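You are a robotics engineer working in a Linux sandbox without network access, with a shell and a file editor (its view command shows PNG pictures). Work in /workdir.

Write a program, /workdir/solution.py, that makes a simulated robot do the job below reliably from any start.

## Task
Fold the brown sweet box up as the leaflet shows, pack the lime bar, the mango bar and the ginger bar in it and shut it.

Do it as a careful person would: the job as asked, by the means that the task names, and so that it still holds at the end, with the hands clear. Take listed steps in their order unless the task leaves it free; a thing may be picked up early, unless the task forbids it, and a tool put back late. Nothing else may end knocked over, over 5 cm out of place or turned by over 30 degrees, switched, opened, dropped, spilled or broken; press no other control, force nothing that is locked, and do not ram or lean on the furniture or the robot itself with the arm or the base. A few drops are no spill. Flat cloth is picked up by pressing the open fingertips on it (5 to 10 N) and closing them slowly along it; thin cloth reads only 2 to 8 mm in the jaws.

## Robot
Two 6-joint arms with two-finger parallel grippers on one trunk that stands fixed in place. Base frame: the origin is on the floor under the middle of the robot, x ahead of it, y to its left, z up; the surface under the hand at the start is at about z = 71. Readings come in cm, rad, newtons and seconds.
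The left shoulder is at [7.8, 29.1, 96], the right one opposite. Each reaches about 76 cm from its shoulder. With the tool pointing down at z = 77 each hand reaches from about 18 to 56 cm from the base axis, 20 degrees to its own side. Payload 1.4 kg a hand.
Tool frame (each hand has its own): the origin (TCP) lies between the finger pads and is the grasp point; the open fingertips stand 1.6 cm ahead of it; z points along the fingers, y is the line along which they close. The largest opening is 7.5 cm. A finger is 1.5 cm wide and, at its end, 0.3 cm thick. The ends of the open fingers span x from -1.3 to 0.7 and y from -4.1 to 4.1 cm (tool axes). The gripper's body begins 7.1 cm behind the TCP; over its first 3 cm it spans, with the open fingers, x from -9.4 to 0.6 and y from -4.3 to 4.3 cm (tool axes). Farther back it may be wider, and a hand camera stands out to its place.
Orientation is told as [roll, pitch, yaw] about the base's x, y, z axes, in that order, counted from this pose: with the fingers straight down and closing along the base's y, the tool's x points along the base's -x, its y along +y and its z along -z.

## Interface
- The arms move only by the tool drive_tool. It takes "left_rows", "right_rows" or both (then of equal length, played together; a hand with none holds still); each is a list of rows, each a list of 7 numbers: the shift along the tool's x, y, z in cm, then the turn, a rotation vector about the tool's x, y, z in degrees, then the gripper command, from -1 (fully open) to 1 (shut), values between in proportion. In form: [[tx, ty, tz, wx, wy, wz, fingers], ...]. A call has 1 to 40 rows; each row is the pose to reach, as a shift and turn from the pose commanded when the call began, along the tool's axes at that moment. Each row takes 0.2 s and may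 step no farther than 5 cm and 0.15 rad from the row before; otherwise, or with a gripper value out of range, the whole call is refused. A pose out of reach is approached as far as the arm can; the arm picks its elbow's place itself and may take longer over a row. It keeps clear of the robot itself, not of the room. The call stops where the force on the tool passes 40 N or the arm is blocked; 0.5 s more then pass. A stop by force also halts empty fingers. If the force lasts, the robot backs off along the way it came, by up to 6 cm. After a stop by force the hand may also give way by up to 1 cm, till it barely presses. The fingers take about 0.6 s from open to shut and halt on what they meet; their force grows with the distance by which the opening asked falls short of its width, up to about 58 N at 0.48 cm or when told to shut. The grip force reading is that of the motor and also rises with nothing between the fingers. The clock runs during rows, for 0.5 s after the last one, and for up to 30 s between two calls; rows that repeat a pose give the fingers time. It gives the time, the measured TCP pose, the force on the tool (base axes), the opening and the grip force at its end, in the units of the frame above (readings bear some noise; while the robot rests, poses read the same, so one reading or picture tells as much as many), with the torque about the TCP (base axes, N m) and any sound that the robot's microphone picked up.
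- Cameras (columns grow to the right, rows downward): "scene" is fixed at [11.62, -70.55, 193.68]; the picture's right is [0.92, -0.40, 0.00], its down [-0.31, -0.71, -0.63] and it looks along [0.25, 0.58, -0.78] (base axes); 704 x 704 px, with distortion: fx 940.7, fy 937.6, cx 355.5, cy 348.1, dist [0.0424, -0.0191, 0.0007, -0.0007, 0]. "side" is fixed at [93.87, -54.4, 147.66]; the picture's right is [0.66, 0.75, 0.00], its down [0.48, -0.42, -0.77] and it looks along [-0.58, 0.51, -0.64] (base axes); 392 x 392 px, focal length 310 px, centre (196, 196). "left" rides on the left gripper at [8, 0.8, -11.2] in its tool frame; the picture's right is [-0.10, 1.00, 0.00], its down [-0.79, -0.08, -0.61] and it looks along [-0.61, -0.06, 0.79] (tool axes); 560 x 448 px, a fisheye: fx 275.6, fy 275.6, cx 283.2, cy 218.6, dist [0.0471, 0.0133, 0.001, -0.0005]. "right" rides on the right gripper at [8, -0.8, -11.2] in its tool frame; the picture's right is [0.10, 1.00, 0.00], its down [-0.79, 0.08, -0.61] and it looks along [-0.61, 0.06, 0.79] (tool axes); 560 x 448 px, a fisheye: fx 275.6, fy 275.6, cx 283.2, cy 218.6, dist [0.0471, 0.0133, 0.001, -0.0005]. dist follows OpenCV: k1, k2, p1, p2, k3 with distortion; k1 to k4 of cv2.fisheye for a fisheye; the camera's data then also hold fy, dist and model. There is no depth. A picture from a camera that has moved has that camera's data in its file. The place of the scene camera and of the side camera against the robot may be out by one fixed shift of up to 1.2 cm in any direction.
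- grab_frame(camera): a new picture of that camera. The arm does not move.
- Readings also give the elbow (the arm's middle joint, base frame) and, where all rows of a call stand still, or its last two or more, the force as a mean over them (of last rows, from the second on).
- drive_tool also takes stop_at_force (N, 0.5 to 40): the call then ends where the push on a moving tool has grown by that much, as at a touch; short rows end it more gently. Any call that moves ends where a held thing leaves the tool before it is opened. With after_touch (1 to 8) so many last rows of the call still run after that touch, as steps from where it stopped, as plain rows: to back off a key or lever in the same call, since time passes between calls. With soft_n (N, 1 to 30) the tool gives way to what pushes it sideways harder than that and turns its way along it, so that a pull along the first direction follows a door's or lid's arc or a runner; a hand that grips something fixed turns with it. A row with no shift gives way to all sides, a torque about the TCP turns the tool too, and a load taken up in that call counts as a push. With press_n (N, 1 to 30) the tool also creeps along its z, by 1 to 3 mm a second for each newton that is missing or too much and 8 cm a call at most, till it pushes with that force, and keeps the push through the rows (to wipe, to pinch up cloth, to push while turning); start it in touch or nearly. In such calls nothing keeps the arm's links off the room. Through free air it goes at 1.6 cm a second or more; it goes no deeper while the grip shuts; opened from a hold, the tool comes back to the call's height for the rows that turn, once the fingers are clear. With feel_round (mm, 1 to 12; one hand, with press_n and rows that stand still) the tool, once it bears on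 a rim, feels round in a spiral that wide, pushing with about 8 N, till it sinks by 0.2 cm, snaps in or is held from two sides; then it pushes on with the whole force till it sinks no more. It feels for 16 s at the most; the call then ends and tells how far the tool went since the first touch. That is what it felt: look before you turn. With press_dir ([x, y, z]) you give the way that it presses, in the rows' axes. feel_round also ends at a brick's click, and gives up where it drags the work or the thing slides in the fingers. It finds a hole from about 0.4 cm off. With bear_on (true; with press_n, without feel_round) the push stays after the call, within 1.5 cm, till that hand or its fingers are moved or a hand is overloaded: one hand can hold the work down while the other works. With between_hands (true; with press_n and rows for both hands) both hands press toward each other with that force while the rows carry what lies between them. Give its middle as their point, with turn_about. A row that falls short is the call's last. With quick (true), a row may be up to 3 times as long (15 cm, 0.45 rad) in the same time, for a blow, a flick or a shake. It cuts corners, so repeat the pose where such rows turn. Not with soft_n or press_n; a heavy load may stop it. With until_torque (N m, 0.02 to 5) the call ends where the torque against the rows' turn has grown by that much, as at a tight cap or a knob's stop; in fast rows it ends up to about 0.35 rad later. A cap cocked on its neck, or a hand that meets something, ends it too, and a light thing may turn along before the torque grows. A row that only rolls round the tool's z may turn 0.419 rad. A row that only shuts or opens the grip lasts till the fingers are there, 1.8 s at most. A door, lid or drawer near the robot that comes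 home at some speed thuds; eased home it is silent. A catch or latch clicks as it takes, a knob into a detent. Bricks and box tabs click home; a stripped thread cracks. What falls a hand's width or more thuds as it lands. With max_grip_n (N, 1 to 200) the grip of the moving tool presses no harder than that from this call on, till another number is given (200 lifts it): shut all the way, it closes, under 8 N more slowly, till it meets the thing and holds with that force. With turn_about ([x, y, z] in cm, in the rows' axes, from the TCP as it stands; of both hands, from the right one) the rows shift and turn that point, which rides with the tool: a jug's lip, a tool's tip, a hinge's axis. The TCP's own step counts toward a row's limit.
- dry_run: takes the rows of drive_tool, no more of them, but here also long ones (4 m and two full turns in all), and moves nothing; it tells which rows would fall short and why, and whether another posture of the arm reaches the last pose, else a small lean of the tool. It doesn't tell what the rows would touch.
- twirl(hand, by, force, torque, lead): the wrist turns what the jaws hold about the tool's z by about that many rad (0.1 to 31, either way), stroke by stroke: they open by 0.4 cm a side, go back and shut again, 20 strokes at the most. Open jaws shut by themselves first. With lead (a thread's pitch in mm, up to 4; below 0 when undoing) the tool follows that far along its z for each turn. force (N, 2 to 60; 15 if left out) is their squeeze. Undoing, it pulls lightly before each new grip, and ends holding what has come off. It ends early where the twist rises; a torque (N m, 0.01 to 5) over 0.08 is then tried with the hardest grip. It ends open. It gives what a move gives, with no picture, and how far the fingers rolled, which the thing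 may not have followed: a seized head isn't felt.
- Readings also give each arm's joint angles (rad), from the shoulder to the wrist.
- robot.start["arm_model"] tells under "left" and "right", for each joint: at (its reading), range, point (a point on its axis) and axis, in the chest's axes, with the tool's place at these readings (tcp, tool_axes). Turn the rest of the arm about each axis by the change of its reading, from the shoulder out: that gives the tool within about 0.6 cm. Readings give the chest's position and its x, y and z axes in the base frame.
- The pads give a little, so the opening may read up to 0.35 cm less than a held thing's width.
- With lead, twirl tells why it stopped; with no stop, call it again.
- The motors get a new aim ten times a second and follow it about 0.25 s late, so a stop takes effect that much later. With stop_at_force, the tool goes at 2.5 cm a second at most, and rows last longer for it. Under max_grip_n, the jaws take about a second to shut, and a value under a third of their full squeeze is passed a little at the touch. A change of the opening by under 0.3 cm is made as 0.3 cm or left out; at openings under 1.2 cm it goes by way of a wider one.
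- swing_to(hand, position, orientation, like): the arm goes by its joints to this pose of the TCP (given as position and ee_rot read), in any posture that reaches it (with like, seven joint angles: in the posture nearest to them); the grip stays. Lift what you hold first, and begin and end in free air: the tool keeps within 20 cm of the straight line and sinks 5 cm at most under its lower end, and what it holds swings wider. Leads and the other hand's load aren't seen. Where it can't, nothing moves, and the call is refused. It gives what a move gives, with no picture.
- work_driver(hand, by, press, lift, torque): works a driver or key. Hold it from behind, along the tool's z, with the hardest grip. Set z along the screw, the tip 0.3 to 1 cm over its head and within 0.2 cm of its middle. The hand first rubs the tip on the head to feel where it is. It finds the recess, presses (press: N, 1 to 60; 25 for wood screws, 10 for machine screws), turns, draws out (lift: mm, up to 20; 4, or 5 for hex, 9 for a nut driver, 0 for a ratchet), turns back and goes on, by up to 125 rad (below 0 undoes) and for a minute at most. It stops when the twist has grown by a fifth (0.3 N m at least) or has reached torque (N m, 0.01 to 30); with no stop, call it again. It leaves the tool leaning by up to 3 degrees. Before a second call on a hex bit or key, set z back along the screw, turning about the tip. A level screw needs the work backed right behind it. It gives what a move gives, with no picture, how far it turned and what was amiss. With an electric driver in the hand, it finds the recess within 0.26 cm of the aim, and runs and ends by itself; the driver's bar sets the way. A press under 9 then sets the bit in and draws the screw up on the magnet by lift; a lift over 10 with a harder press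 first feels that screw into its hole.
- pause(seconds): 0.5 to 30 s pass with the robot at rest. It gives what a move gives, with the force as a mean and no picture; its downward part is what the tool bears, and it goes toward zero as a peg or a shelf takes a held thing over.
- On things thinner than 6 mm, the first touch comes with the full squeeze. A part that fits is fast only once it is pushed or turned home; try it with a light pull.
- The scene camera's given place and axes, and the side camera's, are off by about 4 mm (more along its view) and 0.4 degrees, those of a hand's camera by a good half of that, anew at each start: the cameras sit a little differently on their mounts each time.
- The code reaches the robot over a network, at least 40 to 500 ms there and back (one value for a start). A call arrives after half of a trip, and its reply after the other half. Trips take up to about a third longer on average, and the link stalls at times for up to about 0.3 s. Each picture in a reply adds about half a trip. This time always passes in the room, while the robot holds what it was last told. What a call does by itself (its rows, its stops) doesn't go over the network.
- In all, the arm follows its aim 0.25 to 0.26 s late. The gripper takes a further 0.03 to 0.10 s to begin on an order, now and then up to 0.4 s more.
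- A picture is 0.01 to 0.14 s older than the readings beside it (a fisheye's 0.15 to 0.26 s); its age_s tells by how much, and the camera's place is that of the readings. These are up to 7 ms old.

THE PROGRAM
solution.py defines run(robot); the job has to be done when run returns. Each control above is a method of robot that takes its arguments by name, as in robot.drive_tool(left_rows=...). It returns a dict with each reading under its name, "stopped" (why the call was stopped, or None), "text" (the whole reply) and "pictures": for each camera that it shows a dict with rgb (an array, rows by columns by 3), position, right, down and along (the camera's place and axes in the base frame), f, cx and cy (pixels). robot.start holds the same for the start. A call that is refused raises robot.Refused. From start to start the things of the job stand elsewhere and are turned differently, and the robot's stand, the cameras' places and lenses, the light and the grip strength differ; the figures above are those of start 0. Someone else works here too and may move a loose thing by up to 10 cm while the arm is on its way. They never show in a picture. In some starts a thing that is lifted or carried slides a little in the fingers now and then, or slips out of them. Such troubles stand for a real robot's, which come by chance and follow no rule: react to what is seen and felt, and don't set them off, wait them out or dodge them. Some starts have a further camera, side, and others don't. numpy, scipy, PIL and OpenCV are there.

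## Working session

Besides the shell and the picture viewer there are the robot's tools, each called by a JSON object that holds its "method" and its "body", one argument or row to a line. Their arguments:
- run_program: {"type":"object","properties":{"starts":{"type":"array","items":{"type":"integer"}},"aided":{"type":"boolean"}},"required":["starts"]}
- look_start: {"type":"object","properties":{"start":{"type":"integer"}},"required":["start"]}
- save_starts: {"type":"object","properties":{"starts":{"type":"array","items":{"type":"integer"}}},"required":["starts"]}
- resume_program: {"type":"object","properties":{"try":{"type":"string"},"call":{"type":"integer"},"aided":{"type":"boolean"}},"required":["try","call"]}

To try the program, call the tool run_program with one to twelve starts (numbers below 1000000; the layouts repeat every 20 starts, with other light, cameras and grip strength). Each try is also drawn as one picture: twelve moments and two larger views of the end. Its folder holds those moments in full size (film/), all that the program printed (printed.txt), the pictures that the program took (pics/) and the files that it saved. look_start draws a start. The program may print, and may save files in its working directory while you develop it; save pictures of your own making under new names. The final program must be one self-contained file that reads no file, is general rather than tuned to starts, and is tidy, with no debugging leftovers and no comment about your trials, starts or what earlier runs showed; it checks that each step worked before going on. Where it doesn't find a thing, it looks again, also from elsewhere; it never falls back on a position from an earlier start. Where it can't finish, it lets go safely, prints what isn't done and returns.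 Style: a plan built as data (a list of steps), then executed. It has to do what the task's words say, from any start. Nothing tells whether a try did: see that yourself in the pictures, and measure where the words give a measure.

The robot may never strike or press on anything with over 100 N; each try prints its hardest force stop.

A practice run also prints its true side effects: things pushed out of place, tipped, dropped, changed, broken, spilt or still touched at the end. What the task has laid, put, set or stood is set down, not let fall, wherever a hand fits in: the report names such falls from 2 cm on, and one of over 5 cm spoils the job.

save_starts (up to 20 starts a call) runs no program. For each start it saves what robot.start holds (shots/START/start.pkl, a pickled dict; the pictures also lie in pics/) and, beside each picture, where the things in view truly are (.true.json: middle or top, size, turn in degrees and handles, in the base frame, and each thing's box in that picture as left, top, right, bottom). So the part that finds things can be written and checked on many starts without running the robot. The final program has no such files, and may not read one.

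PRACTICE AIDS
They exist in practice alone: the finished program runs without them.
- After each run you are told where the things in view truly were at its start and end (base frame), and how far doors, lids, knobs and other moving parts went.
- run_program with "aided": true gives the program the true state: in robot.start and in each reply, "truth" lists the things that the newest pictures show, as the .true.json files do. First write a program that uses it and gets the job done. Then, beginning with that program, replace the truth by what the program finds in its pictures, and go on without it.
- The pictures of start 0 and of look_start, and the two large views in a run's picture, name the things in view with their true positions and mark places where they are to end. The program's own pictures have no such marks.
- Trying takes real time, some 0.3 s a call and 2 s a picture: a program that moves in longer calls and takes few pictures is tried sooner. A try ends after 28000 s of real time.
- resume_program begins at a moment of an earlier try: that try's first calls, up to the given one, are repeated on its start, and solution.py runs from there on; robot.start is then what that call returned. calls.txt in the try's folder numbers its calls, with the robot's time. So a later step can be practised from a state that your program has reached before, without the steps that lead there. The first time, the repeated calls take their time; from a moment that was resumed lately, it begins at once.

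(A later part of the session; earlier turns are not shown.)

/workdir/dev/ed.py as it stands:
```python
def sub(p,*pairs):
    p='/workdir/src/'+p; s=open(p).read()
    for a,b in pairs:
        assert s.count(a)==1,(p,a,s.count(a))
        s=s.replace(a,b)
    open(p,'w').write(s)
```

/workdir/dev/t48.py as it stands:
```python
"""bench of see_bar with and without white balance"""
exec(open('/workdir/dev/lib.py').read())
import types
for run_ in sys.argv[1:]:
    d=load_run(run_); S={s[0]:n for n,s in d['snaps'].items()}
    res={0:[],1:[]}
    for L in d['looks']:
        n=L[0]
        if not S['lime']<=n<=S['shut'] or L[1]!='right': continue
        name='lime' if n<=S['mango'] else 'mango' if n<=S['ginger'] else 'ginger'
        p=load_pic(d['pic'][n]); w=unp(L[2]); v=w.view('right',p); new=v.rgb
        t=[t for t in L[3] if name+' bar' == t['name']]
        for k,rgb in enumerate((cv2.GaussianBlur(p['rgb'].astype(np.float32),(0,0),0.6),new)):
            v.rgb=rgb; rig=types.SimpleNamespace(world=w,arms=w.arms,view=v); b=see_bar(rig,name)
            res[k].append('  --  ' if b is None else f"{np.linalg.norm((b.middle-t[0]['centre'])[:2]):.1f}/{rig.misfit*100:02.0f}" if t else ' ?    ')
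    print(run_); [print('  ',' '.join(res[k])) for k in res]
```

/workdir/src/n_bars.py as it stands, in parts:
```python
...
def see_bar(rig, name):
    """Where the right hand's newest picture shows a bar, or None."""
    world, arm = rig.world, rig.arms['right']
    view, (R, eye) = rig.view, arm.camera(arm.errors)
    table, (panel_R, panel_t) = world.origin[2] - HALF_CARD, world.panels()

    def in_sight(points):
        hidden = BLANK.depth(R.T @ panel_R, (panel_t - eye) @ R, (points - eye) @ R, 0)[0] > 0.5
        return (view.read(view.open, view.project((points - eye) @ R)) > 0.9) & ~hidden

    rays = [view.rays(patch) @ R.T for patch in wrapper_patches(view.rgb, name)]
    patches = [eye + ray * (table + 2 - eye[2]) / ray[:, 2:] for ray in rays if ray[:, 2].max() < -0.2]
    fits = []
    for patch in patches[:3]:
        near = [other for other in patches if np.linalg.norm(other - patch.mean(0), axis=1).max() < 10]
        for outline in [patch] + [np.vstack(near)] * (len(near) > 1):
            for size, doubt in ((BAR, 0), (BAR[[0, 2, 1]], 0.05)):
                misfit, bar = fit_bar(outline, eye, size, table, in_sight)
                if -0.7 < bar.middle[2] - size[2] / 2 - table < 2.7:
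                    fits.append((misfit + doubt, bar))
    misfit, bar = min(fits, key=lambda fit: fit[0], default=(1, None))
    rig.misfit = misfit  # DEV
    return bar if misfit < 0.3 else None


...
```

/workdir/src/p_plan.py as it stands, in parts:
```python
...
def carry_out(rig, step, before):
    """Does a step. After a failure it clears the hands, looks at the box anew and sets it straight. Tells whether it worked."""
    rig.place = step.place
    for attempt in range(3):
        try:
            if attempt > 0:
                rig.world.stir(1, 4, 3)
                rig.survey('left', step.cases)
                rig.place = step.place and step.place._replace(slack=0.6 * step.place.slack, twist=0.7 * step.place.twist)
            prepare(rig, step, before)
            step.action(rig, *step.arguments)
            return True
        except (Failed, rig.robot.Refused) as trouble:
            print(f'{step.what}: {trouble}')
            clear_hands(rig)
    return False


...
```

```bash
cd /workdir/dev; cat > /tmp/e1.py <<'EOF'
from ed import sub
sub('n_bars.py',
("        for outline in [patch] + [np.vstack(near)] * (len(near) > 1):\n","        for outline in [patch, np.vstack(near)] if len(near) > 1 else [patch]:\n"))
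sub('p_plan.py',("except (Failed, rig.robot.Refused) as trouble","except (Failed, ValueError, rig.robot.Refused) as trouble"))
EOF
PYTHONPATH=. python3 /tmp/e1.py; cd ..; python3 dev/t48.py 081_start{20,23,24,26,28,29,31,33,36,39}
```

```text
081_start20
   1.4/08 0.6/05 0.6/06   --   0.7/10   --   0.7/12 0.7/07   --   0.7/08   --   1.0/10 1.1/06   --   0.6/09
   1.4/09 0.6/05 0.6/05   --   0.7/10   --   0.7/11 0.7/07   --   0.7/08   --   1.0/08 1.1/06   --   0.6/12
081_start23
   1.3/20 0.1/07 0.2/06   --   0.5/08   --   0.1/09 0.1/05   --   0.2/11   --   0.4/11 0.2/06   --   0.1/08
   1.1/14 0.1/07 0.1/06   --   0.5/09   --   0.1/09 0.0/05   --   0.2/12   --   0.4/12 0.2/06   --   0.1/10
081_start24
   0.7/09 0.5/07 0.4/06   --   0.4/09   --   0.3/16 0.4/08   --   0.3/08   --   0.4/12 0.3/09 0.6/08 0.6/09   --   0.6/12
   0.7/10 0.5/07 0.4/06   --   0.4/09   --   0.3/13 0.4/08   --   0.3/08   --   0.4/10 0.3/09 0.6/08 0.6/09   --   0.6/12
081_start26
   1.0/10 0.3/06 0.2/06   --   0.8/08   --   0.3/13 0.3/08   --   0.8/08   --   0.2/12 0.2/06   --   0.3/07
   1.0/10 0.3/06 0.2/06   --   0.8/07   --   0.4/10 0.3/08   --   0.8/08   --   0.2/12 0.2/07   --   0.3/08
081_start28
   1.0/08 0.7/07 0.7/06   --   0.7/09   --   0.7/14 0.6/07   --   0.8/07   --   0.5/10 0.5/07   --   0.5/08
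   1.0/08 0.7/08 0.7/07   --   0.7/09   --   0.6/14 0.6/08   --   0.8/08   --   0.3/09 0.5/07   --   0.5/08
081_start29
   0.6/10 0.6/08 0.8/05   --   0.5/08   --   0.4/16 0.5/09   --   0.7/18   --   0.3/16 0.4/08 0.6/08 0.7/07   --   0.7/10
   0.6/11 0.6/08 0.8/05   --   0.5/08   --   0.4/15 0.5/09   --   0.7/18   --   0.3/16 0.4/08 0.6/08 0.7/07   --   0.7/10
081_start31
   1.0/06 0.9/08 0.8/07   --   0.8/12   --   0.7/18 0.7/09   --   0.9/09   --   0.4/14 0.9/09 0.8/08   --   0.7/11
   1.0/07 0.9/09 0.8/07   --   0.8/11   --   0.7/14 0.7/10   --   0.9/09   --   0.4/13 0.9/10 0.8/08   --   0.7/11
081_start33
   1.5/09 0.6/05 0.6/06   --   0.6/07   --   0.8/13 0.8/07   --   0.7/08   --   1.0/16 1.0/07 0.7/08 0.7/06   --   0.4/08
   1.5/09 0.6/05 0.6/07   --   0.6/07   --   0.8/12 0.8/07   --   0.7/08   --   1.0/17 1.0/07 0.7/08 0.7/06   --   0.4/08
081_start36
   1.3/11 0.4/08 0.3/06   --   0.6/10   --   0.6/16 0.2/09 0.3/07 0.3/07 0.4/06   --   0.5/13   --   0.4/13 0.4/08 0.4/07 0.3/07 0.3/07 0.3/08   --   0.3/10
   1.3/11 0.4/08 0.3/06   --   0.5/08   --   0.6/15 0.2/09 0.3/08 0.3/07 0.4/08   --   0.5/13   --   0.4/13 0.4/08 0.4/08 0.3/08 0.4/08 0.3/08   --   0.4/11
081_start39
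   1.2/16 0.4/07 0.2/08   --   0.7/08   --   0.6/08 0.6/08   --   0.7/06   --   0.8/09 0.6/07   --   0.1/09
   1.1/13 0.4/07 0.3/05   --   0.6/08   --   0.6/09 0.5/08   --   0.7/08   --   0.7/10 0.6/06   --   0.0/10
```

```bash
cd /workdir; cat dev/final.py; python3 dev/final.py; cat src/c_box.py; sed -n 76,300p src/d_fit.py
```

```text
#!/usr/bin/env python3
"""Builds the final solution.py from src, without the DEV lines."""
import glob,os,py_compile,re
os.chdir('/workdir')
s=''.join(open(f).read() for f in sorted(glob.glob('src/*.py')))
s=''.join(l for l in s.splitlines(True) if not l.rstrip().endswith('# DEV'))
assert not re.search(r'\b(peek|where|tell|truth_of)\(rig|DEV|truth',s)
open('solution.py','w').write(s); py_compile.compile('solution.py',doraise=True); print(len(s.splitlines()),'lines')
2211 lines


# ---------------------------------------------------------------- the blank
# Box frame: the origin is the middle of the base, in the middle of the card; y runs toward the lid.

HALF_CARD = 0.15


def mirrored(points):
    return [(-x, y) for x, y in points[::-1]]


def symmetric(half):
    return half + mirrored(half)


def make_panels():
    """Name: (parent, point on the crease, way out from the crease, outline), all as they lie flat."""
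    panels = {'base': (None, (0, 0), (1, 0), symmetric([(8.15, -7.15), (8.15, 7.15)]))}
    for side, sign in (('left', -1), ('right', 1)):
        def outline(points):
            return points if sign > 0 else mirrored(points)
        panels[side + ' side'] = ('base', (sign * 8.15, 0), (sign, 0),
                                  outline([(8.15, -6.85), (12.88, -6.85), (12.88, 6.85), (8.15, 6.85)]))
        panels[side + ' front ear'] = (side + ' side', (sign * 10.55, -6.85), (0, -1), outline(
            [(8.42, -6.85), (8.42, -13.0), (11.8, -13.0), (12.7, -11.0), (12.7, -6.85)]))
        panels[side + ' back ear'] = (side + ' side', (sign * 10.55, 6.85), (0, 1), outline(
            [(12.7, 6.85), (12.7, 10.3), (11.8, 12.2), (8.42, 12.2), (8.42, 6.85)]))
    panels['front wall'] = ('base', (0, -7.15), (0, -1), symmetric([(8.25, -11.85), (8.25, -7.15)]))
    panels['wall top'] = ('front wall', (0, -11.85), (0, -1), symmetric([(7.9, -12.55), (7.9, -11.85)]))
    panels['inner wall'] = ('wall top', (0, -12.55), (0, -1), symmetric(
        [(2.7, -17.2), (2.9, -17.55), (6.0, -17.55), (6.2, -17.2), (7.6, -17.2), (7.87, -12.55)]))
    panels['back wall'] = ('base', (0, 7.15), (0, 1), symmetric([(8.15, 7.15), (8.15, 11.85)]))
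    panels['lid'] = ('back wall', (0, 11.85), (0, 1), symmetric([(7.72, 11.85), (7.72, 25.17)]))
    panels['lid flap'] = ('lid', (0, 25.17), (0, 1), symmetric([(7.2, 25.17), (6.1, 29.1)]))
    wing = [(7.7, 12.5), (8.7, 12.75), (9.7, 13.6), (10.7, 14.9), (11.65, 16.7), (11.65, 23.0), (7.7, 24.5)]
    panels['left lid wing'] = ('lid', (-7.7, 18.55), (-1, 0), mirrored(wing))
    panels['right lid wing'] = ('lid', (7.7, 18.55), (1, 0), wing)
    return panels


class Blank:
    """The panels of the box, their creases and points along their edges."""

    GRID = 0.05
    SLOTS = [[(2.55, -6.85), (2.55, -6.4), (6.3, -6.4), (6.3, -6.85)]]

    def __init__(self):
        panels = make_panels()
        self.names = list(panels)
        self.index = {name: i for i, name in enumerate(self.names)}
        self.parent = np.array([self.index.get(p[0], -1) for p in panels.values()])
        self.pivot = np.array([(*p[1], 0) for p in panels.values()], float)
        self.out = np.array([(*p[2], 0) for p in panels.values()], float)
        self.axis = cross(self.out, EZ)
        self.outline = [np.array([(*v, 0) for v in p[3]], float) for p in panels.values()]
        self.below = np.eye(len(panels), dtype=bool)
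        for i in range(1, len(panels)):
            self.below[:, i] |= self.below[:, self.parent[i]]
        self.map = np.full((1000, 600), -1, np.int8)
        for i, outline in enumerate(self.outline):
            mask = np.zeros(self.map.shape, np.uint8)
            cv2.fillPoly(mask, [np.round(self.cell(outline)).astype(np.int32)], 1)
            self.map[mask > 0] = i
        self.sample_edges()

    def borne_by(self, panel):
        return [name for name, parent in zip(self.names, self.parent) if parent == self.index[panel]]

    def cell(self, flat):
        return (flat[..., :2] + (15, 19)) / self.GRID

    def panel_at(self, flat):
        c = np.clip(np.round(self.cell(flat)), 0, (599, 999)).astype(int)
        return self.map[c[..., 1], c[..., 0]]

    def sample_edges(self):
        rows = []
        loops = list(enumerate(self.outline))
        loops += [(0, np.array([(*v, 0) for v in s])) for s in self.SLOTS + [mirrored(s) for s in self.SLOTS]]
        edge = 0
        for i, loop in loops:
            for a, b in zip(loop, np.roll(loop, -1, 0)):
                length = np.linalg.norm(b - a)
                edge += 1
                if length < 0.9:
                    continue
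                count = max(1, int((length - 0.4) / 0.5))
                normal = cross(unit(b - a), EZ)
                for s in 0.2 + (np.arange(count) + 0.5) / count * (length - 0.4):
                    p = a + s * (b - a) / length
                    beyond = self.panel_at(p + 0.12 * normal)
                    crease = i > 0 and beyond == self.parent[i]
                    if crease or beyond in (-1, i) or self.parent[beyond] != i:
                        rows.append((*p, *normal, i, edge, crease))
        rows = np.array(rows, float)
        self.points, self.normals = rows[:, :3], rows[:, 3:6]
        self.owner, self.edge, self.crease = rows[:, 6].astype(int), rows[:, 7].astype(int), rows[:, 8] > 0

    def fold(self, R0, t0, angles):
        """Rotation and shift of each panel, from where it lies in the flat blank."""
        R, t = [R0], [t0]
        for i in range(1, len(self.names)):
            Q, j = turn(self.axis[i], angles[i]), self.parent[i]
            R.append(R[j] @ Q)
            t.append(t[j] + R[j] @ (self.pivot[i] - Q @ self.pivot[i]))
        return np.array(R), np.array(t)

    def depth(self, R, t, points, skip):
        """How far ahead of each point the ray from the origin to it first meets a panel, and which."""
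        eyes = -np.einsum('kji,kj->ki', R, t)[:, None]
        local = (points[None] - t[:, None]) @ R
        across = eyes[..., 2] - local[..., 2]
        s = (eyes[..., 2] / np.where(np.abs(across) < 1e-6, 1e-6, across)).clip(-1, 9)
        number = np.arange(len(R))[:, None]
        hit = (self.panel_at(eyes + s[..., None] * (local - eyes)) == number) & (s > 0) & (number != skip)
        ahead = np.where(hit, (1 - s) * np.linalg.norm(points, axis=1), -np.inf)
        return ahead.max(0), ahead.argmax(0)


BLANK = Blank()

# The flaps that are raised from the table: length, length of the crease, and half span and middle of the edge's grip.
FLAPS = {
    'left side': (4.73, 13.7, 2.5, 0),
    'right side': (4.73, 13.7, 2.5, 0),
    'inner wall': (4.65, 15.7, 1.2, 0),
    'left lid wing': (3.95, 12, 1.6, 0.8),
    'right lid wing': (3.95, 12, 1.6, -0.8),
    'lid flap': (3.93, 14.4, 2.5, 0),
}
        far = np.where(crease[:, None], near, middle - HALF_CARD * face)
        ahead, met = (part.reshape(3, -1) for part in B.depth(
            R, t, np.vstack([near - 0.1 * aside, near + 0.4 * aside, far + 0.15 * aside]), np.tile(owner, 3)))
        own, rim, behind = light[owner], 0.75 * (out @ R0[:, 2]).clip(0, 1), np.where(np.isinf(ahead), 0.2, light[met])
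        cut, alone = cut_seen > 0.25, np.isinf(ahead[1]) & (np.isinf(ahead[2]) | ~crease)
        first = (ahead[0] < 0.3) & (face_seen > 0.08) & ((ahead[1] < 0.3) | fold & (met[1] == parent))
        first &= cut | alone | (np.abs(own - behind[1]) > 0.45) & np.isfinite(ahead[1]) & (fold | (ahead[0] < 0))
        second = (cut_seen > 0.4) & (ahead[2] < -0.3) & (np.isfinite(ahead[2]) | (own < 0.45))
        points = np.vstack([near, far])
        pixels = view.project(points)
        shown = np.r_[first, second] & (np.abs(pixels - (280, 224)) < (274, 218)).all(1) & (unit(points)[:, 2] > 0.5)
        keep, step = np.flatnonzero(shown) % len(pick), np.r_[own - np.where(cut, rim, behind[1]), rim - behind[2]][shown]
        self.outline = np.r_[alone & ((own >= 0.45) | (cut_seen <= 0.4)), np.isinf(ahead[2])][shown]
        self.sure = self.outline | np.r_[~cut, np.zeros(len(pick), bool)][shown]
        self.signed, self.edge = np.abs(step) > 0.25, np.r_[B.edge[pick], 200 + B.edge[pick]][shown]
        self.points, self.pixels, self.owner = points[shown], pixels[shown], owner[keep]
        self.aside = aside[keep] * np.where(self.outline | (step > -0.25), 1, -1)[:, None]
        self.signed &= ~self.outline | (step > 0)
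        self.along = (view.project(self.points + 0.02 * along[keep]) - self.pixels) / 0.02
        self.normal = unit(self.along[:, ::-1] * (1, -1))
        scale = ((view.project(self.points + 0.02 * self.aside) - self.pixels) * self.normal).sum(1) / 0.02
        self.normal *= np.sign(scale)[:, None]
        self.scale = np.abs(scale)
        self.weight = np.minimum(1, np.linalg.norm(self.along, axis=1) / 8)
        self.view, self.R, self.t = view, R, t

    def jacobian(self):
        """Pixels across each edge for a shift and a turn of the box, in its axes, and for each crease."""
        B, R, t = BLANK, self.R, self.t
        force = self.aside * self.scale[:, None]
        axes = np.einsum('kij,kj->ki', R, B.axis)[1:]
        pivots = (np.einsum('kij,kj->ki', R, B.pivot) + t)[1:]
        moment = cross(self.points, force)
        creases = (moment @ axes.T - force @ cross(axes, pivots).T) * B.below[1:, self.owner].T
        return np.hstack([force @ R[0], cross(self.points - t[0], force) @ R[0], creases])

    def search(self, image, reach, count=4):
        """The strongest steps across each edge: their offsets and strengths, and whether the edge is in sight."""
        view, offsets = self.view, np.arange(-2 * reach - 6, 2 * reach + 11) / 2
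        line = self.pixels[:, None] + offsets[:, None] * self.normal[:, None]
        tan = sum(view.read(image, line + k * self.along[:, None]) for k in (-0.2, -0.1, 0, 0.1, 0.2))
        card, free = view.read(view.card, line), view.read(view.free, line)
        inner, outer = tan[:, 3:-11], tan[:, 7:-7]
        rise = np.where(self.signed[:, None] | (image is not view.tan), inner - outer, np.abs(inner - outer))
        step = rise / (inner + outer + 1e-3)
        before, here, after = rise[:, :-2], rise[:, 1:-1], rise[:, 2:]
        strength = ((step[:, 1:-1] - 0.025) / 0.09).clip(0, 1.3) * (here >= before) * (here > after)
        strength *= card[:, 1:-15] * np.maximum(free[:, 15:-1], free[:, 12:-4])
        place = offsets[6:-10] + 0.25 * (before - after) / np.minimum(before - 2 * here + after, -1e-6)
        best = np.argsort(-strength * (1 - 0.3 * np.abs(offsets[6:-10]) / reach), 1)[:, :count]
        middle = 2 * reach + 6
        in_sight = free[:, middle - 5] * np.maximum(free[:, middle + 9], free[:, middle + 6]) > 0.5
        strength = np.take_along_axis(strength, best, 1)
        return np.take_along_axis(place, best, 1) * (strength > 0), strength, in_sight

    def support(self, width=1.3):
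        """How well the picture bears out each edge, from 0 to 1, and whether it is in sight."""
        if len(self.pixels) == 0:
            return np.zeros(0), np.zeros(0, bool)
        support = 0
        for image in (self.view.tan, self.view.hue, self.view.chroma):
            place, strength, in_sight = self.search(image, 4, 2)
            support = np.maximum(support, (strength.clip(0, 1) * np.exp(-0.5 * (place / width) ** 2)).max(1))
        return support, in_sight

    def score(self, width=1.3):
        if len(self.pixels) == 0:
            return 0.0
        support, in_sight = self.support(width)
        card_beyond = self.view.read(self.view.card, self.pixels + 5 * self.normal)
        merit = np.where(self.outline, support - 0.35 - 0.5 * card_beyond, 0.6 * (support - 0.25))
        return float((self.weight * in_sight * merit).sum())


class Fit:
    """The box in a view. Its unknowns are a shift, a turn and the creases' angles, counted from a first guess."""

    def __init__(self, view, R0, t0, angles, spread):
        self.view, self.R0, self.t0, self.angles0 = view, R0, t0, angles
        self.spread, self.prior = spread, np.linalg.inv(spread)
        self.x = np.zeros(len(spread))
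        self.information = np.zeros_like(spread)

    def state(self, x=None):
        x = self.x if x is None else x
        return self.R0 @ exp_rot(x[3:6]), self.t0 + self.R0 @ x[:3], self.angles0 + np.r_[0, np.degrees(x[6:])]

    def edges(self, x=None, panels=None):
        return Edges(self.view, *self.state(x), panels)

    def refine(self, spread, panels=None, tries=1):
        """Pulls the edges onto the steps that lie within the given spread, from several beginnings."""
        edges = self.edges(panels=panels)
        if len(edges.pixels) < 10:
            return
        J = edges.jacobian()
        wide = np.sqrt(np.einsum('ni,ij,nj->n', J, spread, J))
        reach = int(np.clip(2.5 * np.percentile(wide, 85), 4, 40))
        by_light, by_colour = edges.search(self.view.tan, reach), edges.search(self.view.chroma, reach, 2)
        place = np.hstack([by_light[0], by_colour[0]])
        strength = np.hstack([by_light[1], 0.5 * by_colour[1] * edges.outline[:, None]])
        share = edges.weight / (1 + np.bincount(edges.edge)[edges.edge] / 5)
        noise = 0.25 + 0.015 * edges.scale
        d = np.random.default_rng(0).standard_normal((tries, len(spread))) @ np.linalg.cholesky(spread).T
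        d[0] = 0
        first = np.clip(np.median(wide) / (2 if tries > 1 else 1), 1.5, 7)
        for width in np.r_[np.geomspace(first, 1.0, 7), 0.8]:
            miss = place - (d @ J.T)[..., None]
            liking = strength * np.exp(-0.5 * (miss / width) ** 2)
            miss = np.take_along_axis(miss, liking.argmax(2)[..., None], 2)[..., 0]
            liking = liking.max(2).clip(0, 1)
            w = liking * share / (noise ** 2 + (width - 0.8) ** 2)
            information = (J.T * w[:, None]) @ J
            pull = (w * miss) @ J - (self.x + d) @ self.prior
            d += np.linalg.solve(information + self.prior, pull[..., None])[..., 0]
        cost = np.einsum('mi,ij,mj->m', self.x + d, self.prior, self.x + d)
        best = np.argmax(liking @ edges.weight - 0.5 * cost)
        self.x, self.information = self.x + d[best], information[best]

    def left_over(self):
        return np.linalg.inv(self.information + self.prior)

    def swing(self, panel):
        """Tries all likely angles of one crease. Tells whether one of them stands out."""
        k = 5 + panel
        sigma, span = np.sqrt(self.spread[k, k]), (-45, 135) if 'ear' in BLANK.names[panel] else (-21, 160)
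        angles = np.radians(np.arange(*span, 1.5) - self.angles0[panel])
        angles, expected = angles[(np.abs(angles) < 4 * sigma) | (sigma > 0.26)], self.edges(panels=BLANK.below[panel])
        if expected.weight @ expected.support()[1] < 3:
            return False
        merits = np.array([self.edges(np.r_[self.x[:k], angle, self.x[k + 1:]], BLANK.below[panel]).score(1.8)
                           for angle in angles]) - np.minimum(0.4 * (angles / sigma) ** 2, 2.5 if sigma > 0.26 else 9)
        best = np.argmax(merits)
        clear = merits[best] > merits[np.abs(angles - angles[best]) > 0.14].max(initial=0) + 1.5
        self.x[k] = angles[best] if clear else 0
        return clear

    def places(self):
        """The likeliest places of the box on the table, far round the first guess."""
        edges = self.edges()
        R, t, angles = self.state()
        flat_R, flat_t = BLANK.fold(np.eye(3), np.zeros(3), angles)
        pick = np.flatnonzero(~BLANK.crease | (angles[BLANK.owner] > 30))[::3]
        owner = BLANK.owner[pick]
        points = np.einsum('nij,nj->ni', flat_R[owner], BLANK.points[pick]) + flat_t[owner]
        along = np.einsum('nij,nj->ni', flat_R[owner], cross(EZ, BLANK.normals[pick]))
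        shifts = np.array([(x, y, 0) for x in np.arange(-14, 14.1) for y in np.arange(-14, 14.1)])
        tan, found = cv2.GaussianBlur(self.view.tan * (0.7 + 0.3 * self.view.card), (0, 0), 1.5), []
        for yaw in np.arange(-44, 45, 4.0):
            Q = R @ turn(EZ, yaw)
            aside = unit(cross(points @ Q.T + t, along @ Q.T))
            aside *= np.sign((aside * (np.einsum('nij,nj->ni', flat_R[owner], BLANK.normals[pick]) @ Q.T)).sum(1))[:, None]
            outline = np.isinf(BLANK.depth(Q @ flat_R, flat_t @ Q.T + t, points @ Q.T + t + 0.8 * aside, -1)[0])
            where = (points @ Q.T)[outline] + (t + shifts @ R.T)[:, None]
            inner, outer = (self.view.project(where + k * aside[outline]) for k in (-0.8, 0.8))
            a, b = self.view.read(tan, inner), self.view.read(tan, outer)
            step = np.tanh(8 * (a - b) / (a + b + 1e-3))
            in_sight = self.view.read(self.view.free, inner) * self.view.read(self.view.free, outer)
            score = (in_sight * (np.minimum(step, self.view.read(self.view.card, inner)) - 0.3)).sum(1)
            found += [(score[i], np.r_[shifts[i], 0, 0, np.radians(yaw)]) for i in np.argsort(-score)[:3]]
        best = []
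        for _, x in sorted(found, key=lambda item: -item[0]):
            if len(best) < 4 and all(np.abs((x - y) * (1, 1, 1, 1, 1, 16)).max() > 1.5 for y in best):
                best.append(x)
        return best

    def solve(self):
        """Fits the panels that are well known first, then finds the others. Gives the share of the outline seen."""
        loose = [i for i in range(1, len(BLANK.names)) if self.spread[5 + i, 5 + i] > np.radians(4) ** 2]
        firm = ~BLANK.below[loose].any(0)
        self.refine(self.spread, firm, tries=40)
        if loose:
            self.refine(4 * self.left_over(), firm)
        found = {panel: self.swing(panel) for panel in loose + (loose if len(loose) > 1 else [])}
        known = ~BLANK.below[[panel for panel in loose if not found[panel]]].any(0)
        near = self.left_over() * 4
        near = np.linalg.inv(np.linalg.inv(near) + np.diag([0] * 6 + [np.radians(2.5) ** -2] * (len(near) - 6)))
        self.refine(near, known, tries=12)
        self.refine(self.left_over(), known)
        edges = self.edges(panels=known)
        support, in_sight = edges.support()
        weight = edges.weight * in_sight * np.where(edges.outline, 1, edges.sure * (0.25 + 0.5 * support))
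        self.seen, self.share = weight.sum(), (weight * support).sum() / (weight.sum() + 5)
        self.merit = (weight * (support - 0.4)).sum()
        return self
```

```bash
cd /workdir; cat src/h_pliers.py src/j_slide.py src/k_ears.py
```

```text
# ---------------------------------------------------------------- folding a flap with one hand

CREASE_STIFFNESS = 0.066
PAD_STIFFNESS = 57


def springs_to(fold):
    """The angle at which a crease comes to rest after it was held at this one."""
    return max(0.0, 0.63 * fold - 7)


def fold_for(rest):
    return (rest + 7) / 0.63


class Pliers:
    """One fingertip pins the panel that lies on the table while the other finger folds its flap up and over.

    Points are (u, z) across the crease: u runs from the crease out along the flat flap.
    """

    STEEP = 38

    def __init__(self, world, panel, along, flip):
        i = BLANK.index[panel]
        self.length, self.width, span, middle = FLAPS[panel]
        self.panel, self.out, self.start = panel, world.axes @ BLANK.out[i], max(0.0, world.angle(panel))
        self.origin = world.at(*(BLANK.pivot[i] + (middle + along * span) * BLANK.axis[i]))
        self.flip, self.low = flip, self.start < self.STEEP
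        self.away = max(0, self.out @ unit((self.origin - world.arms['left'].points[0]) * (1, 1, 0)))
        self.edge, self.press = self.face(self.start, 1)[-1, 0], np.interp(self.start, (18, 30, 45), (25, 20, 18))
        self.pin = np.array([-0.4 if self.low else -min(OPEN - 0.7 - self.edge, self.length + 0.5), HALF_CARD])
        self.level = np.degrees(np.interp(self.start, (3, 10), (-0.26, -0.15)) / (self.edge - self.pin[0]))

    def vector(self, u, z):
        return u * self.out + z * EZ

    def face(self, angle, side):
        """Points on the flap's outer (1) or inner (-1) face."""
        radius = np.linspace(0, self.length, 60)[:, None]
        return radius * (cos(angle), sin(angle)) + side * HALF_CARD * np.array([sin(angle), -cos(angle)])

    def resists(self, angle):
        """The force with which the edge springs back."""
        return CREASE_STIFFNESS * self.width * np.clip(angle - self.start, 0, 0.37 * angle + 7) / self.length

    def way(self, tilt, gap, press=0.0, inward=0.0, lift=0.0, slide=0.0, squeeze=0.0):
        closing = self.vector(cos(tilt), sin(tilt))
        inward -= self.away * np.clip(tilt / 20, 0, 1) * (inward + 0.15)
        pin = self.origin + self.vector(*(self.pin + (slide, lift + 0.15 * abs(sin(tilt)))))
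        R = frame(self.vector(sin(tilt), -cos(tilt)), self.flip * closing)
        return Way(pin + (0.15 + gap / 2) * closing, R, max(0.0, gap - squeeze), -press * self.vector(inward, 1), pin)

    def follow(self, arm):
        """Takes the pin to be where it has got to. Gives the tool's tilt."""
        tip, R = arm.pose()
        closing = self.flip * R[:, 1]
        shift = tip - (0.15 + arm.opening / 2) * closing - self.origin
        self.pin[0] = shift @ self.out
        self.origin = self.origin + (shift - self.pin[0] * self.out) * (1, 1, 0)
        return np.degrees(np.arcsin(closing[2]))

    def down(self):
        gap = min(self.edge - self.pin[0] + (0.7 if self.low else 0.9), OPEN)
        over = self.length * sin(min(self.start + 10, 90)) + 1.5
        ways = [self.way(self.level, gap, lift=lift) for lift in (over, 0.8, -0.3)]
        return ways + [self.way(self.level, gap, 12), self.way(self.level, gap, self.press, 0.1)]

    def roll(self, arm, tilt, gap):
        """The flap's edge sticks to the pad and rises as the tool rolls."""
        return self.way(tilt, arm.opening, min(self.press, np.interp(tilt, (15, 33), (25, 21))), 0.2).moved(gap=gap)

    def upright(self, arm):
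        """The closing pad drives the flap upright."""
        gaps = np.linspace(min(self.edge - self.pin[0], arm.opening), 0.35, 8)
        return [self.way(self.level, gap, 20, 0.3, squeeze=0.4) for gap in gaps]

    def overfold(self, start, goal, most_tilt):
        """Drives a steep flap on and presses it down toward the pin."""
        ways = []
        for angle in np.linspace(start, goal, int(abs(goal - start) / 3) + 2):
            outer, inner = self.face(angle, 1) - self.pin, self.face(angle, -1) - self.pin
            tilt = min(max(self.level, 1.1 * (angle - max(self.start, 78))), heading(outer[34]), most_tilt)
            closing, up = (cos(tilt), sin(tilt)), (-sin(tilt), cos(tilt))
            if ways and (inner @ closing).min() < 0.25:
                break
            gap = (outer[34] @ closing if angle > 155 else (outer[outer @ up > -0.1] @ closing).max(initial=0)) - 0.15
            ways.append(self.way(tilt, gap, np.interp(angle, (70, 110), (17, 21)), 0.25))
        return ways

    def release(self, arm):
        tilt = self.follow(arm)
        if self.low:
            return [self.way(tilt, min(self.length + 1.6, OPEN), 12)]
        return [self.way(tilt, arm.opening + 0.6, 18), self.way(tilt / 2, OPEN, 14), self.way(0, OPEN, 10)]

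    def lookout(self):
        """A place from which the flap's edge is seen against the table."""
        return self.way(0, OPEN, lift=6.5, slide=-14 - self.pin[0])


def plan_pliers(rig, panel):
    """The pliers for the most effective stroke that the left arm can reach, and their greatest tilt."""
    world, options = rig.world, []
    rims = world.rims([panel] + BLANK.borne_by(panel))
    for tilt in (40, 37, 34, 31, 28, 25, 22) if world.angle(panel) < Pliers.STEEP else (31, 27, 24, 20):
        for along in (0, -1, 1):
            for flip in (1, -1):
                pliers = Pliers(world, panel, along, flip)
                checks = [pliers.way(-2, 7, 23), pliers.way(tilt, 4.2, 21, 0.2) if pliers.low else pliers.way(tilt, 3, 19, 0.2)]
                if min(way.clearance(rims) for way in checks) > 0.3:
                    options.append((checks, 0.012 * tilt - 0.025 * abs(along), (pliers, tilt)))
    return rig.choose('left', options, 'the ' + panel)


def set_down(rig, pliers):
    """Presses the pin on the card, touching down anew where it lands aside. Tells whether it bears."""
    arm, down, shift = rig.arms['left'], pliers.down(), 0
    rig.move('left', down[:2], max_grip_n=35)
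    for _ in range(3 * pliers.low):
        shift += (down[1].tip - arm.pose()[0]) @ pliers.out
        rig.move('left', [way.moved(shift * pliers.out) for way in down[1:3]], speed=0.8)
        print('     touch', round(shift, 2), round((arm.pose()[0] - down[2].tip) @ pliers.out, 2))  # DEV
        if abs((arm.pose()[0] - down[2].tip) @ pliers.out) < 0.25:
            break
    return rig.move('left', [way.moved(shift * pliers.out) for way in down[2:]], speed=0.8)


def grip_edge(rig, pliers):
    """Closes on a low flap's edge, which slides the pin into the crease. Tells what the edge does, or None after a stop."""
    arm = rig.arms['left']
    pliers.level -= np.clip(pliers.follow(arm) - pliers.level, -1.5, 1.5)
    width, wanted = pliers.edge - 0.2, np.interp(pliers.start, (3, 13), (16, 22))
    for _ in range(4):
        if arm.gap < width + 0.1 and not rig.move('left', [pliers.roll(arm, pliers.level, width + 0.15)], rest=0):
            return None
        if not rig.move('left', [pliers.roll(arm, pliers.level, width - wanted / PAD_STIFFNESS)]):
            return None
        pliers.follow(arm)
        tell(rig, 'left', pliers.panel, width)  # DEV
        if arm.grip > 0.72 * wanted:
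            break
        if pliers.start > 18 and arm.grip < 6 and arm.opening < pliers.edge - 0.5:
            return 'yields'
        width = arm.gap + (arm.grip / PAD_STIFFNESS if arm.grip > 1 else -0.05)
    return 'resists'


def pry(rig, pliers, goal, most_tilt):
    """Raises a flap that is gripped by its edge while the grip lasts. Gives how far."""
    arm, risen = rig.arms['left'], 0
    most = min(goal - pliers.start, most_tilt - pliers.level)
    while risen < most and arm.grip * (0.4 + sin(pliers.start)) > pliers.resists(pliers.start + risen + 5):
        steps = np.linspace(risen, min(risen + 6, most), 5)[1:]
        if not rig.move('left', [pliers.roll(arm, pliers.level + step, arm.gap) for step in steps], rest=0):
            break
        risen = steps[-1]
    return pliers.start + risen


def press_over(rig, pliers, goal, most_tilt):
    """Folds a steep flap over to the goal, minding where the pin has slid to. Gives how far."""
    reached = pliers.start
    for angle in (78, 105, goal - 20, goal - 7, goal):
        if reached < angle <= goal:
            if not rig.move('left', pliers.overfold(reached, angle, most_tilt), speed=0.6, spin=0.055, rest=2):
                break
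            tell(rig, 'left', pliers.panel, angle)  # DEV
            pliers.follow(rig.arms['left'])
            reached = angle
    return reached


def stroke(rig, pliers, goal, most_tilt):
    """Folds a flap as far toward the goal as one stroke can, holds it and lets it go. Gives about how far that was."""
    arm = rig.arms['left']
    edge = set_down(rig, pliers) and (grip_edge(rig, pliers) if pliers.low else 'steep')
    if edge == 'steep':
        reached = press_over(rig, pliers, goal, most_tilt)
    elif edge == 'resists':
        reached = pry(rig, pliers, goal, most_tilt)
    elif edge == 'yields':
        rig.move('left', pliers.upright(arm), speed=0.6, rest=4)
        reached = np.degrees(np.arccos(min(arm.opening / pliers.length, 1)))
    else:
        reached = pliers.start
        rig.move('left', [Way(*arm.pose(), min(arm.opening + 1.5, OPEN))], rest=2)
    tell(rig, 'left', pliers.panel, reached)  # DEV
    if edge:
        rig.wait(4)
        rig.move('left', pliers.release(arm), speed=0.45)
    rig.lift_off('left', pliers.length + 1.5)
    return reached


def fold_once(rig, panel, goal, done=lambda: False):
    """Makes one stroke on a flap, unless it is done, and looks how it stays. Gives about how far the stroke went."""
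    world = rig.world
    place_box(rig)
    if not rig.approach('left', lambda: [plan_pliers(rig, panel)[0].down()], done):
        return 0
    pliers, most_tilt = plan_pliers(rig, panel)
    reached = stroke(rig, pliers, goal, most_tilt)
    world.stir(0.5, 2)
    world.expect(panel, 90, 6)
    if reached > 135:
        for ear in BLANK.borne_by(panel):
            world.expect(ear, 0.6 * (138 - reached), 3.9)
    rig.travel('left', pliers.lookout())
    rig.measure('left', panel, max(pliers.start, springs_to(reached)), 6 if pliers.low else 10)
    return reached


def fold_flap(rig, panel, least, goal):
    """Folds a flap toward the goal, stroke by stroke, till it stays at the least angle."""
    world, most = rig.world, min(goal + 12, 176)

    def done():
        return world.beyond(panel, least)

    for _ in range(12):
        reached = fold_once(rig, panel, goal, done)
        if done():
            return
        if reached >= goal:
            goal = min(goal + np.clip(fold_for(least + 3) - fold_for(world.angle(panel)), 0, 8), most)
    raise Failed(f'the {panel} does not stay folded')


def press_side(rig, side, goal):
    """Presses a standing side inward once more, so that it comes to rest nearer to upright."""
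    for _ in range(3):
        if fold_once(rig, side, goal) >= goal - 7 and rig.world.beyond(side, 72):
            return
    raise Failed(f'the {side} does not stay upright')


# ---------------------------------------------------------------- sliding the box

def drag_box(rig, x, y):
    """Presses the shut fingers on the base and drags the box to a place."""
    world, arm = rig.world, rig.arms['left']

    def plan():
        point = world.at(np.clip(44 - world.origin[0], -3, 1.5), 0, HALF_CARD)
        way = Way(point, leaning(heading(point - arm.points[0]), 0, 0), 0)
        return [[way.moved(8 * EZ), way.moved(EZ), way.moved(-0.3 * EZ), way.moved(force=-10 * EZ)]]

    for _ in range(5):
        ways, = rig.approach('left', plan)
        shift = np.r_[(x, y) - world.origin[:2], 0]
        if np.linalg.norm(shift) < 1.3:
            return
        rig.move('left', ways[1:2], max_grip_n=10)
        rig.move('left', ways[2:], speed=0.8)
        before, pull = arm.pose()[0], 2.0
        for _ in range(4):
            rig.move('left', [ways[-1].moved(shift, force=pull * unit(shift) - 10 * EZ)], speed=0.7)
            short = (before + shift - arm.pose()[0]) @ unit(shift)
            if short < 0.4:
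                break
            pull += min(1.5 * short, 2)
        world.x[:2] += (arm.pose()[0] - before)[:2]
        rig.lift_off('left')
        world.stir(1.2, 3)
    raise Failed('the blank does not come along')


def slide_box(rig, x, y, yaw):
    """Takes the box by its near side and slides it to where both hands reach it."""
    world = rig.world

    def plan():
        options = []
        point, out, normal = world.spot('left side', 1.8)
        for flip in (1, -1):
            grasp = Way(point, frame(-out, flip * normal), 0)
            carry = []
            for s in np.linspace(0, 1, 6):
                Q = turn(EZ, s * (yaw - world.yaw))
                middle = world.origin + s * np.array([x - world.origin[0], y - world.origin[1], 0])
                carry.append(Way(middle + Q @ (point - world.origin) + 0.25 * EZ, Q @ grasp.R, 0))
            options.append(([grasp, carry[-1]], 0, [grasp.moved(5 * out, 3.5), grasp.moved(gap=3.5), grasp] + carry))
        return [rig.choose('left', options, 'the near side')]

    for _ in range(4):
        ways, = rig.approach('left', plan)
        if np.hypot(x - world.origin[0], y - world.origin[1]) < 1.2 and abs(yaw - world.yaw) < 4:
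            return
        rig.move('left', ways[:2], speed=1.5, max_grip_n=18)
        rig.move('left', ways[2:3], rest=7)
        rig.move('left', ways[3:] + [ways[-1].moved(-0.25 * EZ)], speed=1.0, spin=0.06)
        rig.move('left', [ways[-1].moved(-0.25 * EZ, 3.5)], rest=3)
        rig.move('left', [ways[-1].moved(-5 * ways[-1].R[:, 2], 3.5)], speed=1.5)
        world.x[[0, 1, 3]] = x, y, np.radians(yaw)
        world.stir(1, 4)
    raise Failed('the box does not come along')


def place_box(rig):
    """Brings the box to the place where it is wanted, unless it is near enough."""
    world, (x, y, yaw, slack, twist) = rig.world, rig.place
    if world.origin[0] > x - 1.3 and np.linalg.norm((x, y) - world.origin[:2]) < slack and abs(yaw - world.yaw) < twist:
        return
    rig.park('right')
    if world.angle('left side') > 65:
        slide_box(rig, x, y, yaw)
    else:
        drag_box(rig, x, y)


# ---------------------------------------------------------------- pushing with one hand while the other holds

FINGERS = np.array([(x, y, -h) for h in np.arange(0, 8.1, 0.5) for x in (0.6, -0.8 - h) for y in (-0.3 - 0.23 * h, 0.3 + 0.23 * h)])


def hold_down(rig, hand, y, azimuth, tilt, roll, force):
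    """Presses the shut fingers on the middle line of the base, tilted toward an azimuth of the box, and leaves them there."""
    world = rig.world

    def plan():
        point, rims, options = world.at(0, y, HALF_CARD), world.rims(), []
        for more_azimuth in (0, -8, 8, -16, 16, -24, 24):
            for more_tilt in (0, -5, -10):
                R = leaning(world.yaw + azimuth + more_azimuth, tilt + more_tilt, roll)
                way = Way(point - min(FINGERS[:4] @ R.T, key=lambda corner: corner[2]), R, 0, at=point)
                ways = [way.moved(7 * EZ), way.moved(EZ), way.moved(-0.3 * EZ), way.moved(force=-force / 2 * EZ),
                        way.moved(force=-force * EZ)]
                if way.clearance(rims) > 0.6:
                    options.append((ways[::4], -0.002 * abs(more_azimuth) - 0.006 * abs(more_tilt), ways))
        return [rig.choose(hand, options, 'the base')]

    ways, = rig.approach(hand, plan)
    rig.move(hand, ways[:2], max_grip_n=10)
    for share in (1, 0.75, 0.55):
        pressing = [way.moved(force=share * way.force) for way in ways[2:]]
        if rig.move(hand, pressing, speed=0.8):
            rig.holds[hand] = pressing[-1]
            where(rig, hand, 'hold')  # DEV
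            return
    raise Failed(f'the {hand} hand cannot hold the box down')


def plan_ear(rig, hand, ear, goal):
    """Ways that bring the shut fingers down behind an ear, push it round and let it go.

    A fresh crease gets a short stroke of its own with the very fingertips: pushed higher up, it tips the side over and jams.
    """
    world, start, side = rig.world, rig.world.angle(ear), ear.split()[0] + ' side'
    radius, top = (4.6 if 'front' in ear else 3.9), world.origin[2] + 4.6
    toward = heading(world.spot(ear, 0)[0] - rig.arms[hand].points[0])
    rims, behind = world.rims([ear]), start - 14 if world.beyond(ear, 18) else min(start - 14, -36 if 'left' in ear or world.doubt(ear) > 5 else -22)
    goal, crux, heights = (goal, goal, (1.8, 2.8, 1.5)) if start > 18 else (62, 10, (1.3, 1.9, 1.9))

    def pushing(R, angle, force=0.0, heights=heights):
        point, _, normal = world.spot(ear, radius, changed={ear: angle})
        rise = radius * sin(max(angle, 0)) * max(0, cos(world.angle(side)))
        tip = np.r_[point[:2], world.origin[2] + rise + np.interp(angle, (0, 90, 148), heights)]
        fingers = tip + FINGERS @ R.T
        height = top + 6 * sin(max(angle, 0)) * cos(world.angle(side))
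        reach = ((fingers[fingers[:, 2] < height] - point) @ normal).max() + HALF_CARD
        flat = unit(normal * (1, 1, 0))
        return Way(tip - reach * flat / (flat @ normal), R, 0, force * flat, point), reach

    options = []
    for tilt in (0, 12, 22, 32):
        for roll in range(-105, 106, 15):
            R = leaning(toward, tilt, roll)
            ways, reaches = zip(*(pushing(R, angle) for angle in np.linspace(behind, goal, 5)))
            if min(way.clearance(rims) for way in ways) > 0.3:
                options.append((ways, -0.08 * pushing(R, crux)[1] - 0.03 * np.mean(reaches) - 0.002 * tilt, R))
    R = rig.choose(hand, options, 'the ' + ear)
    first = pushing(R, behind)[0]
    push = [pushing(R, angle, np.interp(angle, (start, goal), (0.2, 0.6)))[0] for angle in np.arange(goal, behind + 4, -10)[::-1]]
    back = [pushing(R, angle, heights=(1.0, 1.1, 1.5))[0] for angle in np.linspace(goal - 10, springs_to(goal) - 22, 6)]
    return [first.moved(6 * EZ), first], push, back + [back[-1].moved(6 * EZ)], goal


def fold_ear(rig, hand, ear):
    world, side, goals = rig.world, ear.split()[0] + ' side', [148]

    def act(down, push, back, goal):
        rig.move(hand, down, speed=1.5, max_grip_n=10)
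        rig.move(hand, push, speed=1.0)
        rig.insist(hand, push[-1], unit(push[-1].force), 3)
        short = np.linalg.norm((rig.arms[hand].pose()[0] - push[-1].tip)[:2])
        print('    goal', goal, 'short', short.round(1), end=''); peek(rig, hand)  # DEV
        rig.wait(4)
        rig.move(hand, back, speed=1.2)
        world.stir()
        world.expect(ear, springs_to(goal) if short < 1.5 else 10, 20)
        world.expect(side, world.angle(side) - 1, 3.5)
        goals.append(goals[-1] + 6 * (goal > 90 and short < 1.5))

    rig.achieve(hand, lambda: plan_ear(rig, hand, ear, goals[-1]), act, lambda: world.beyond(ear, 79), f'the {ear} does not stay folded', 5)
```

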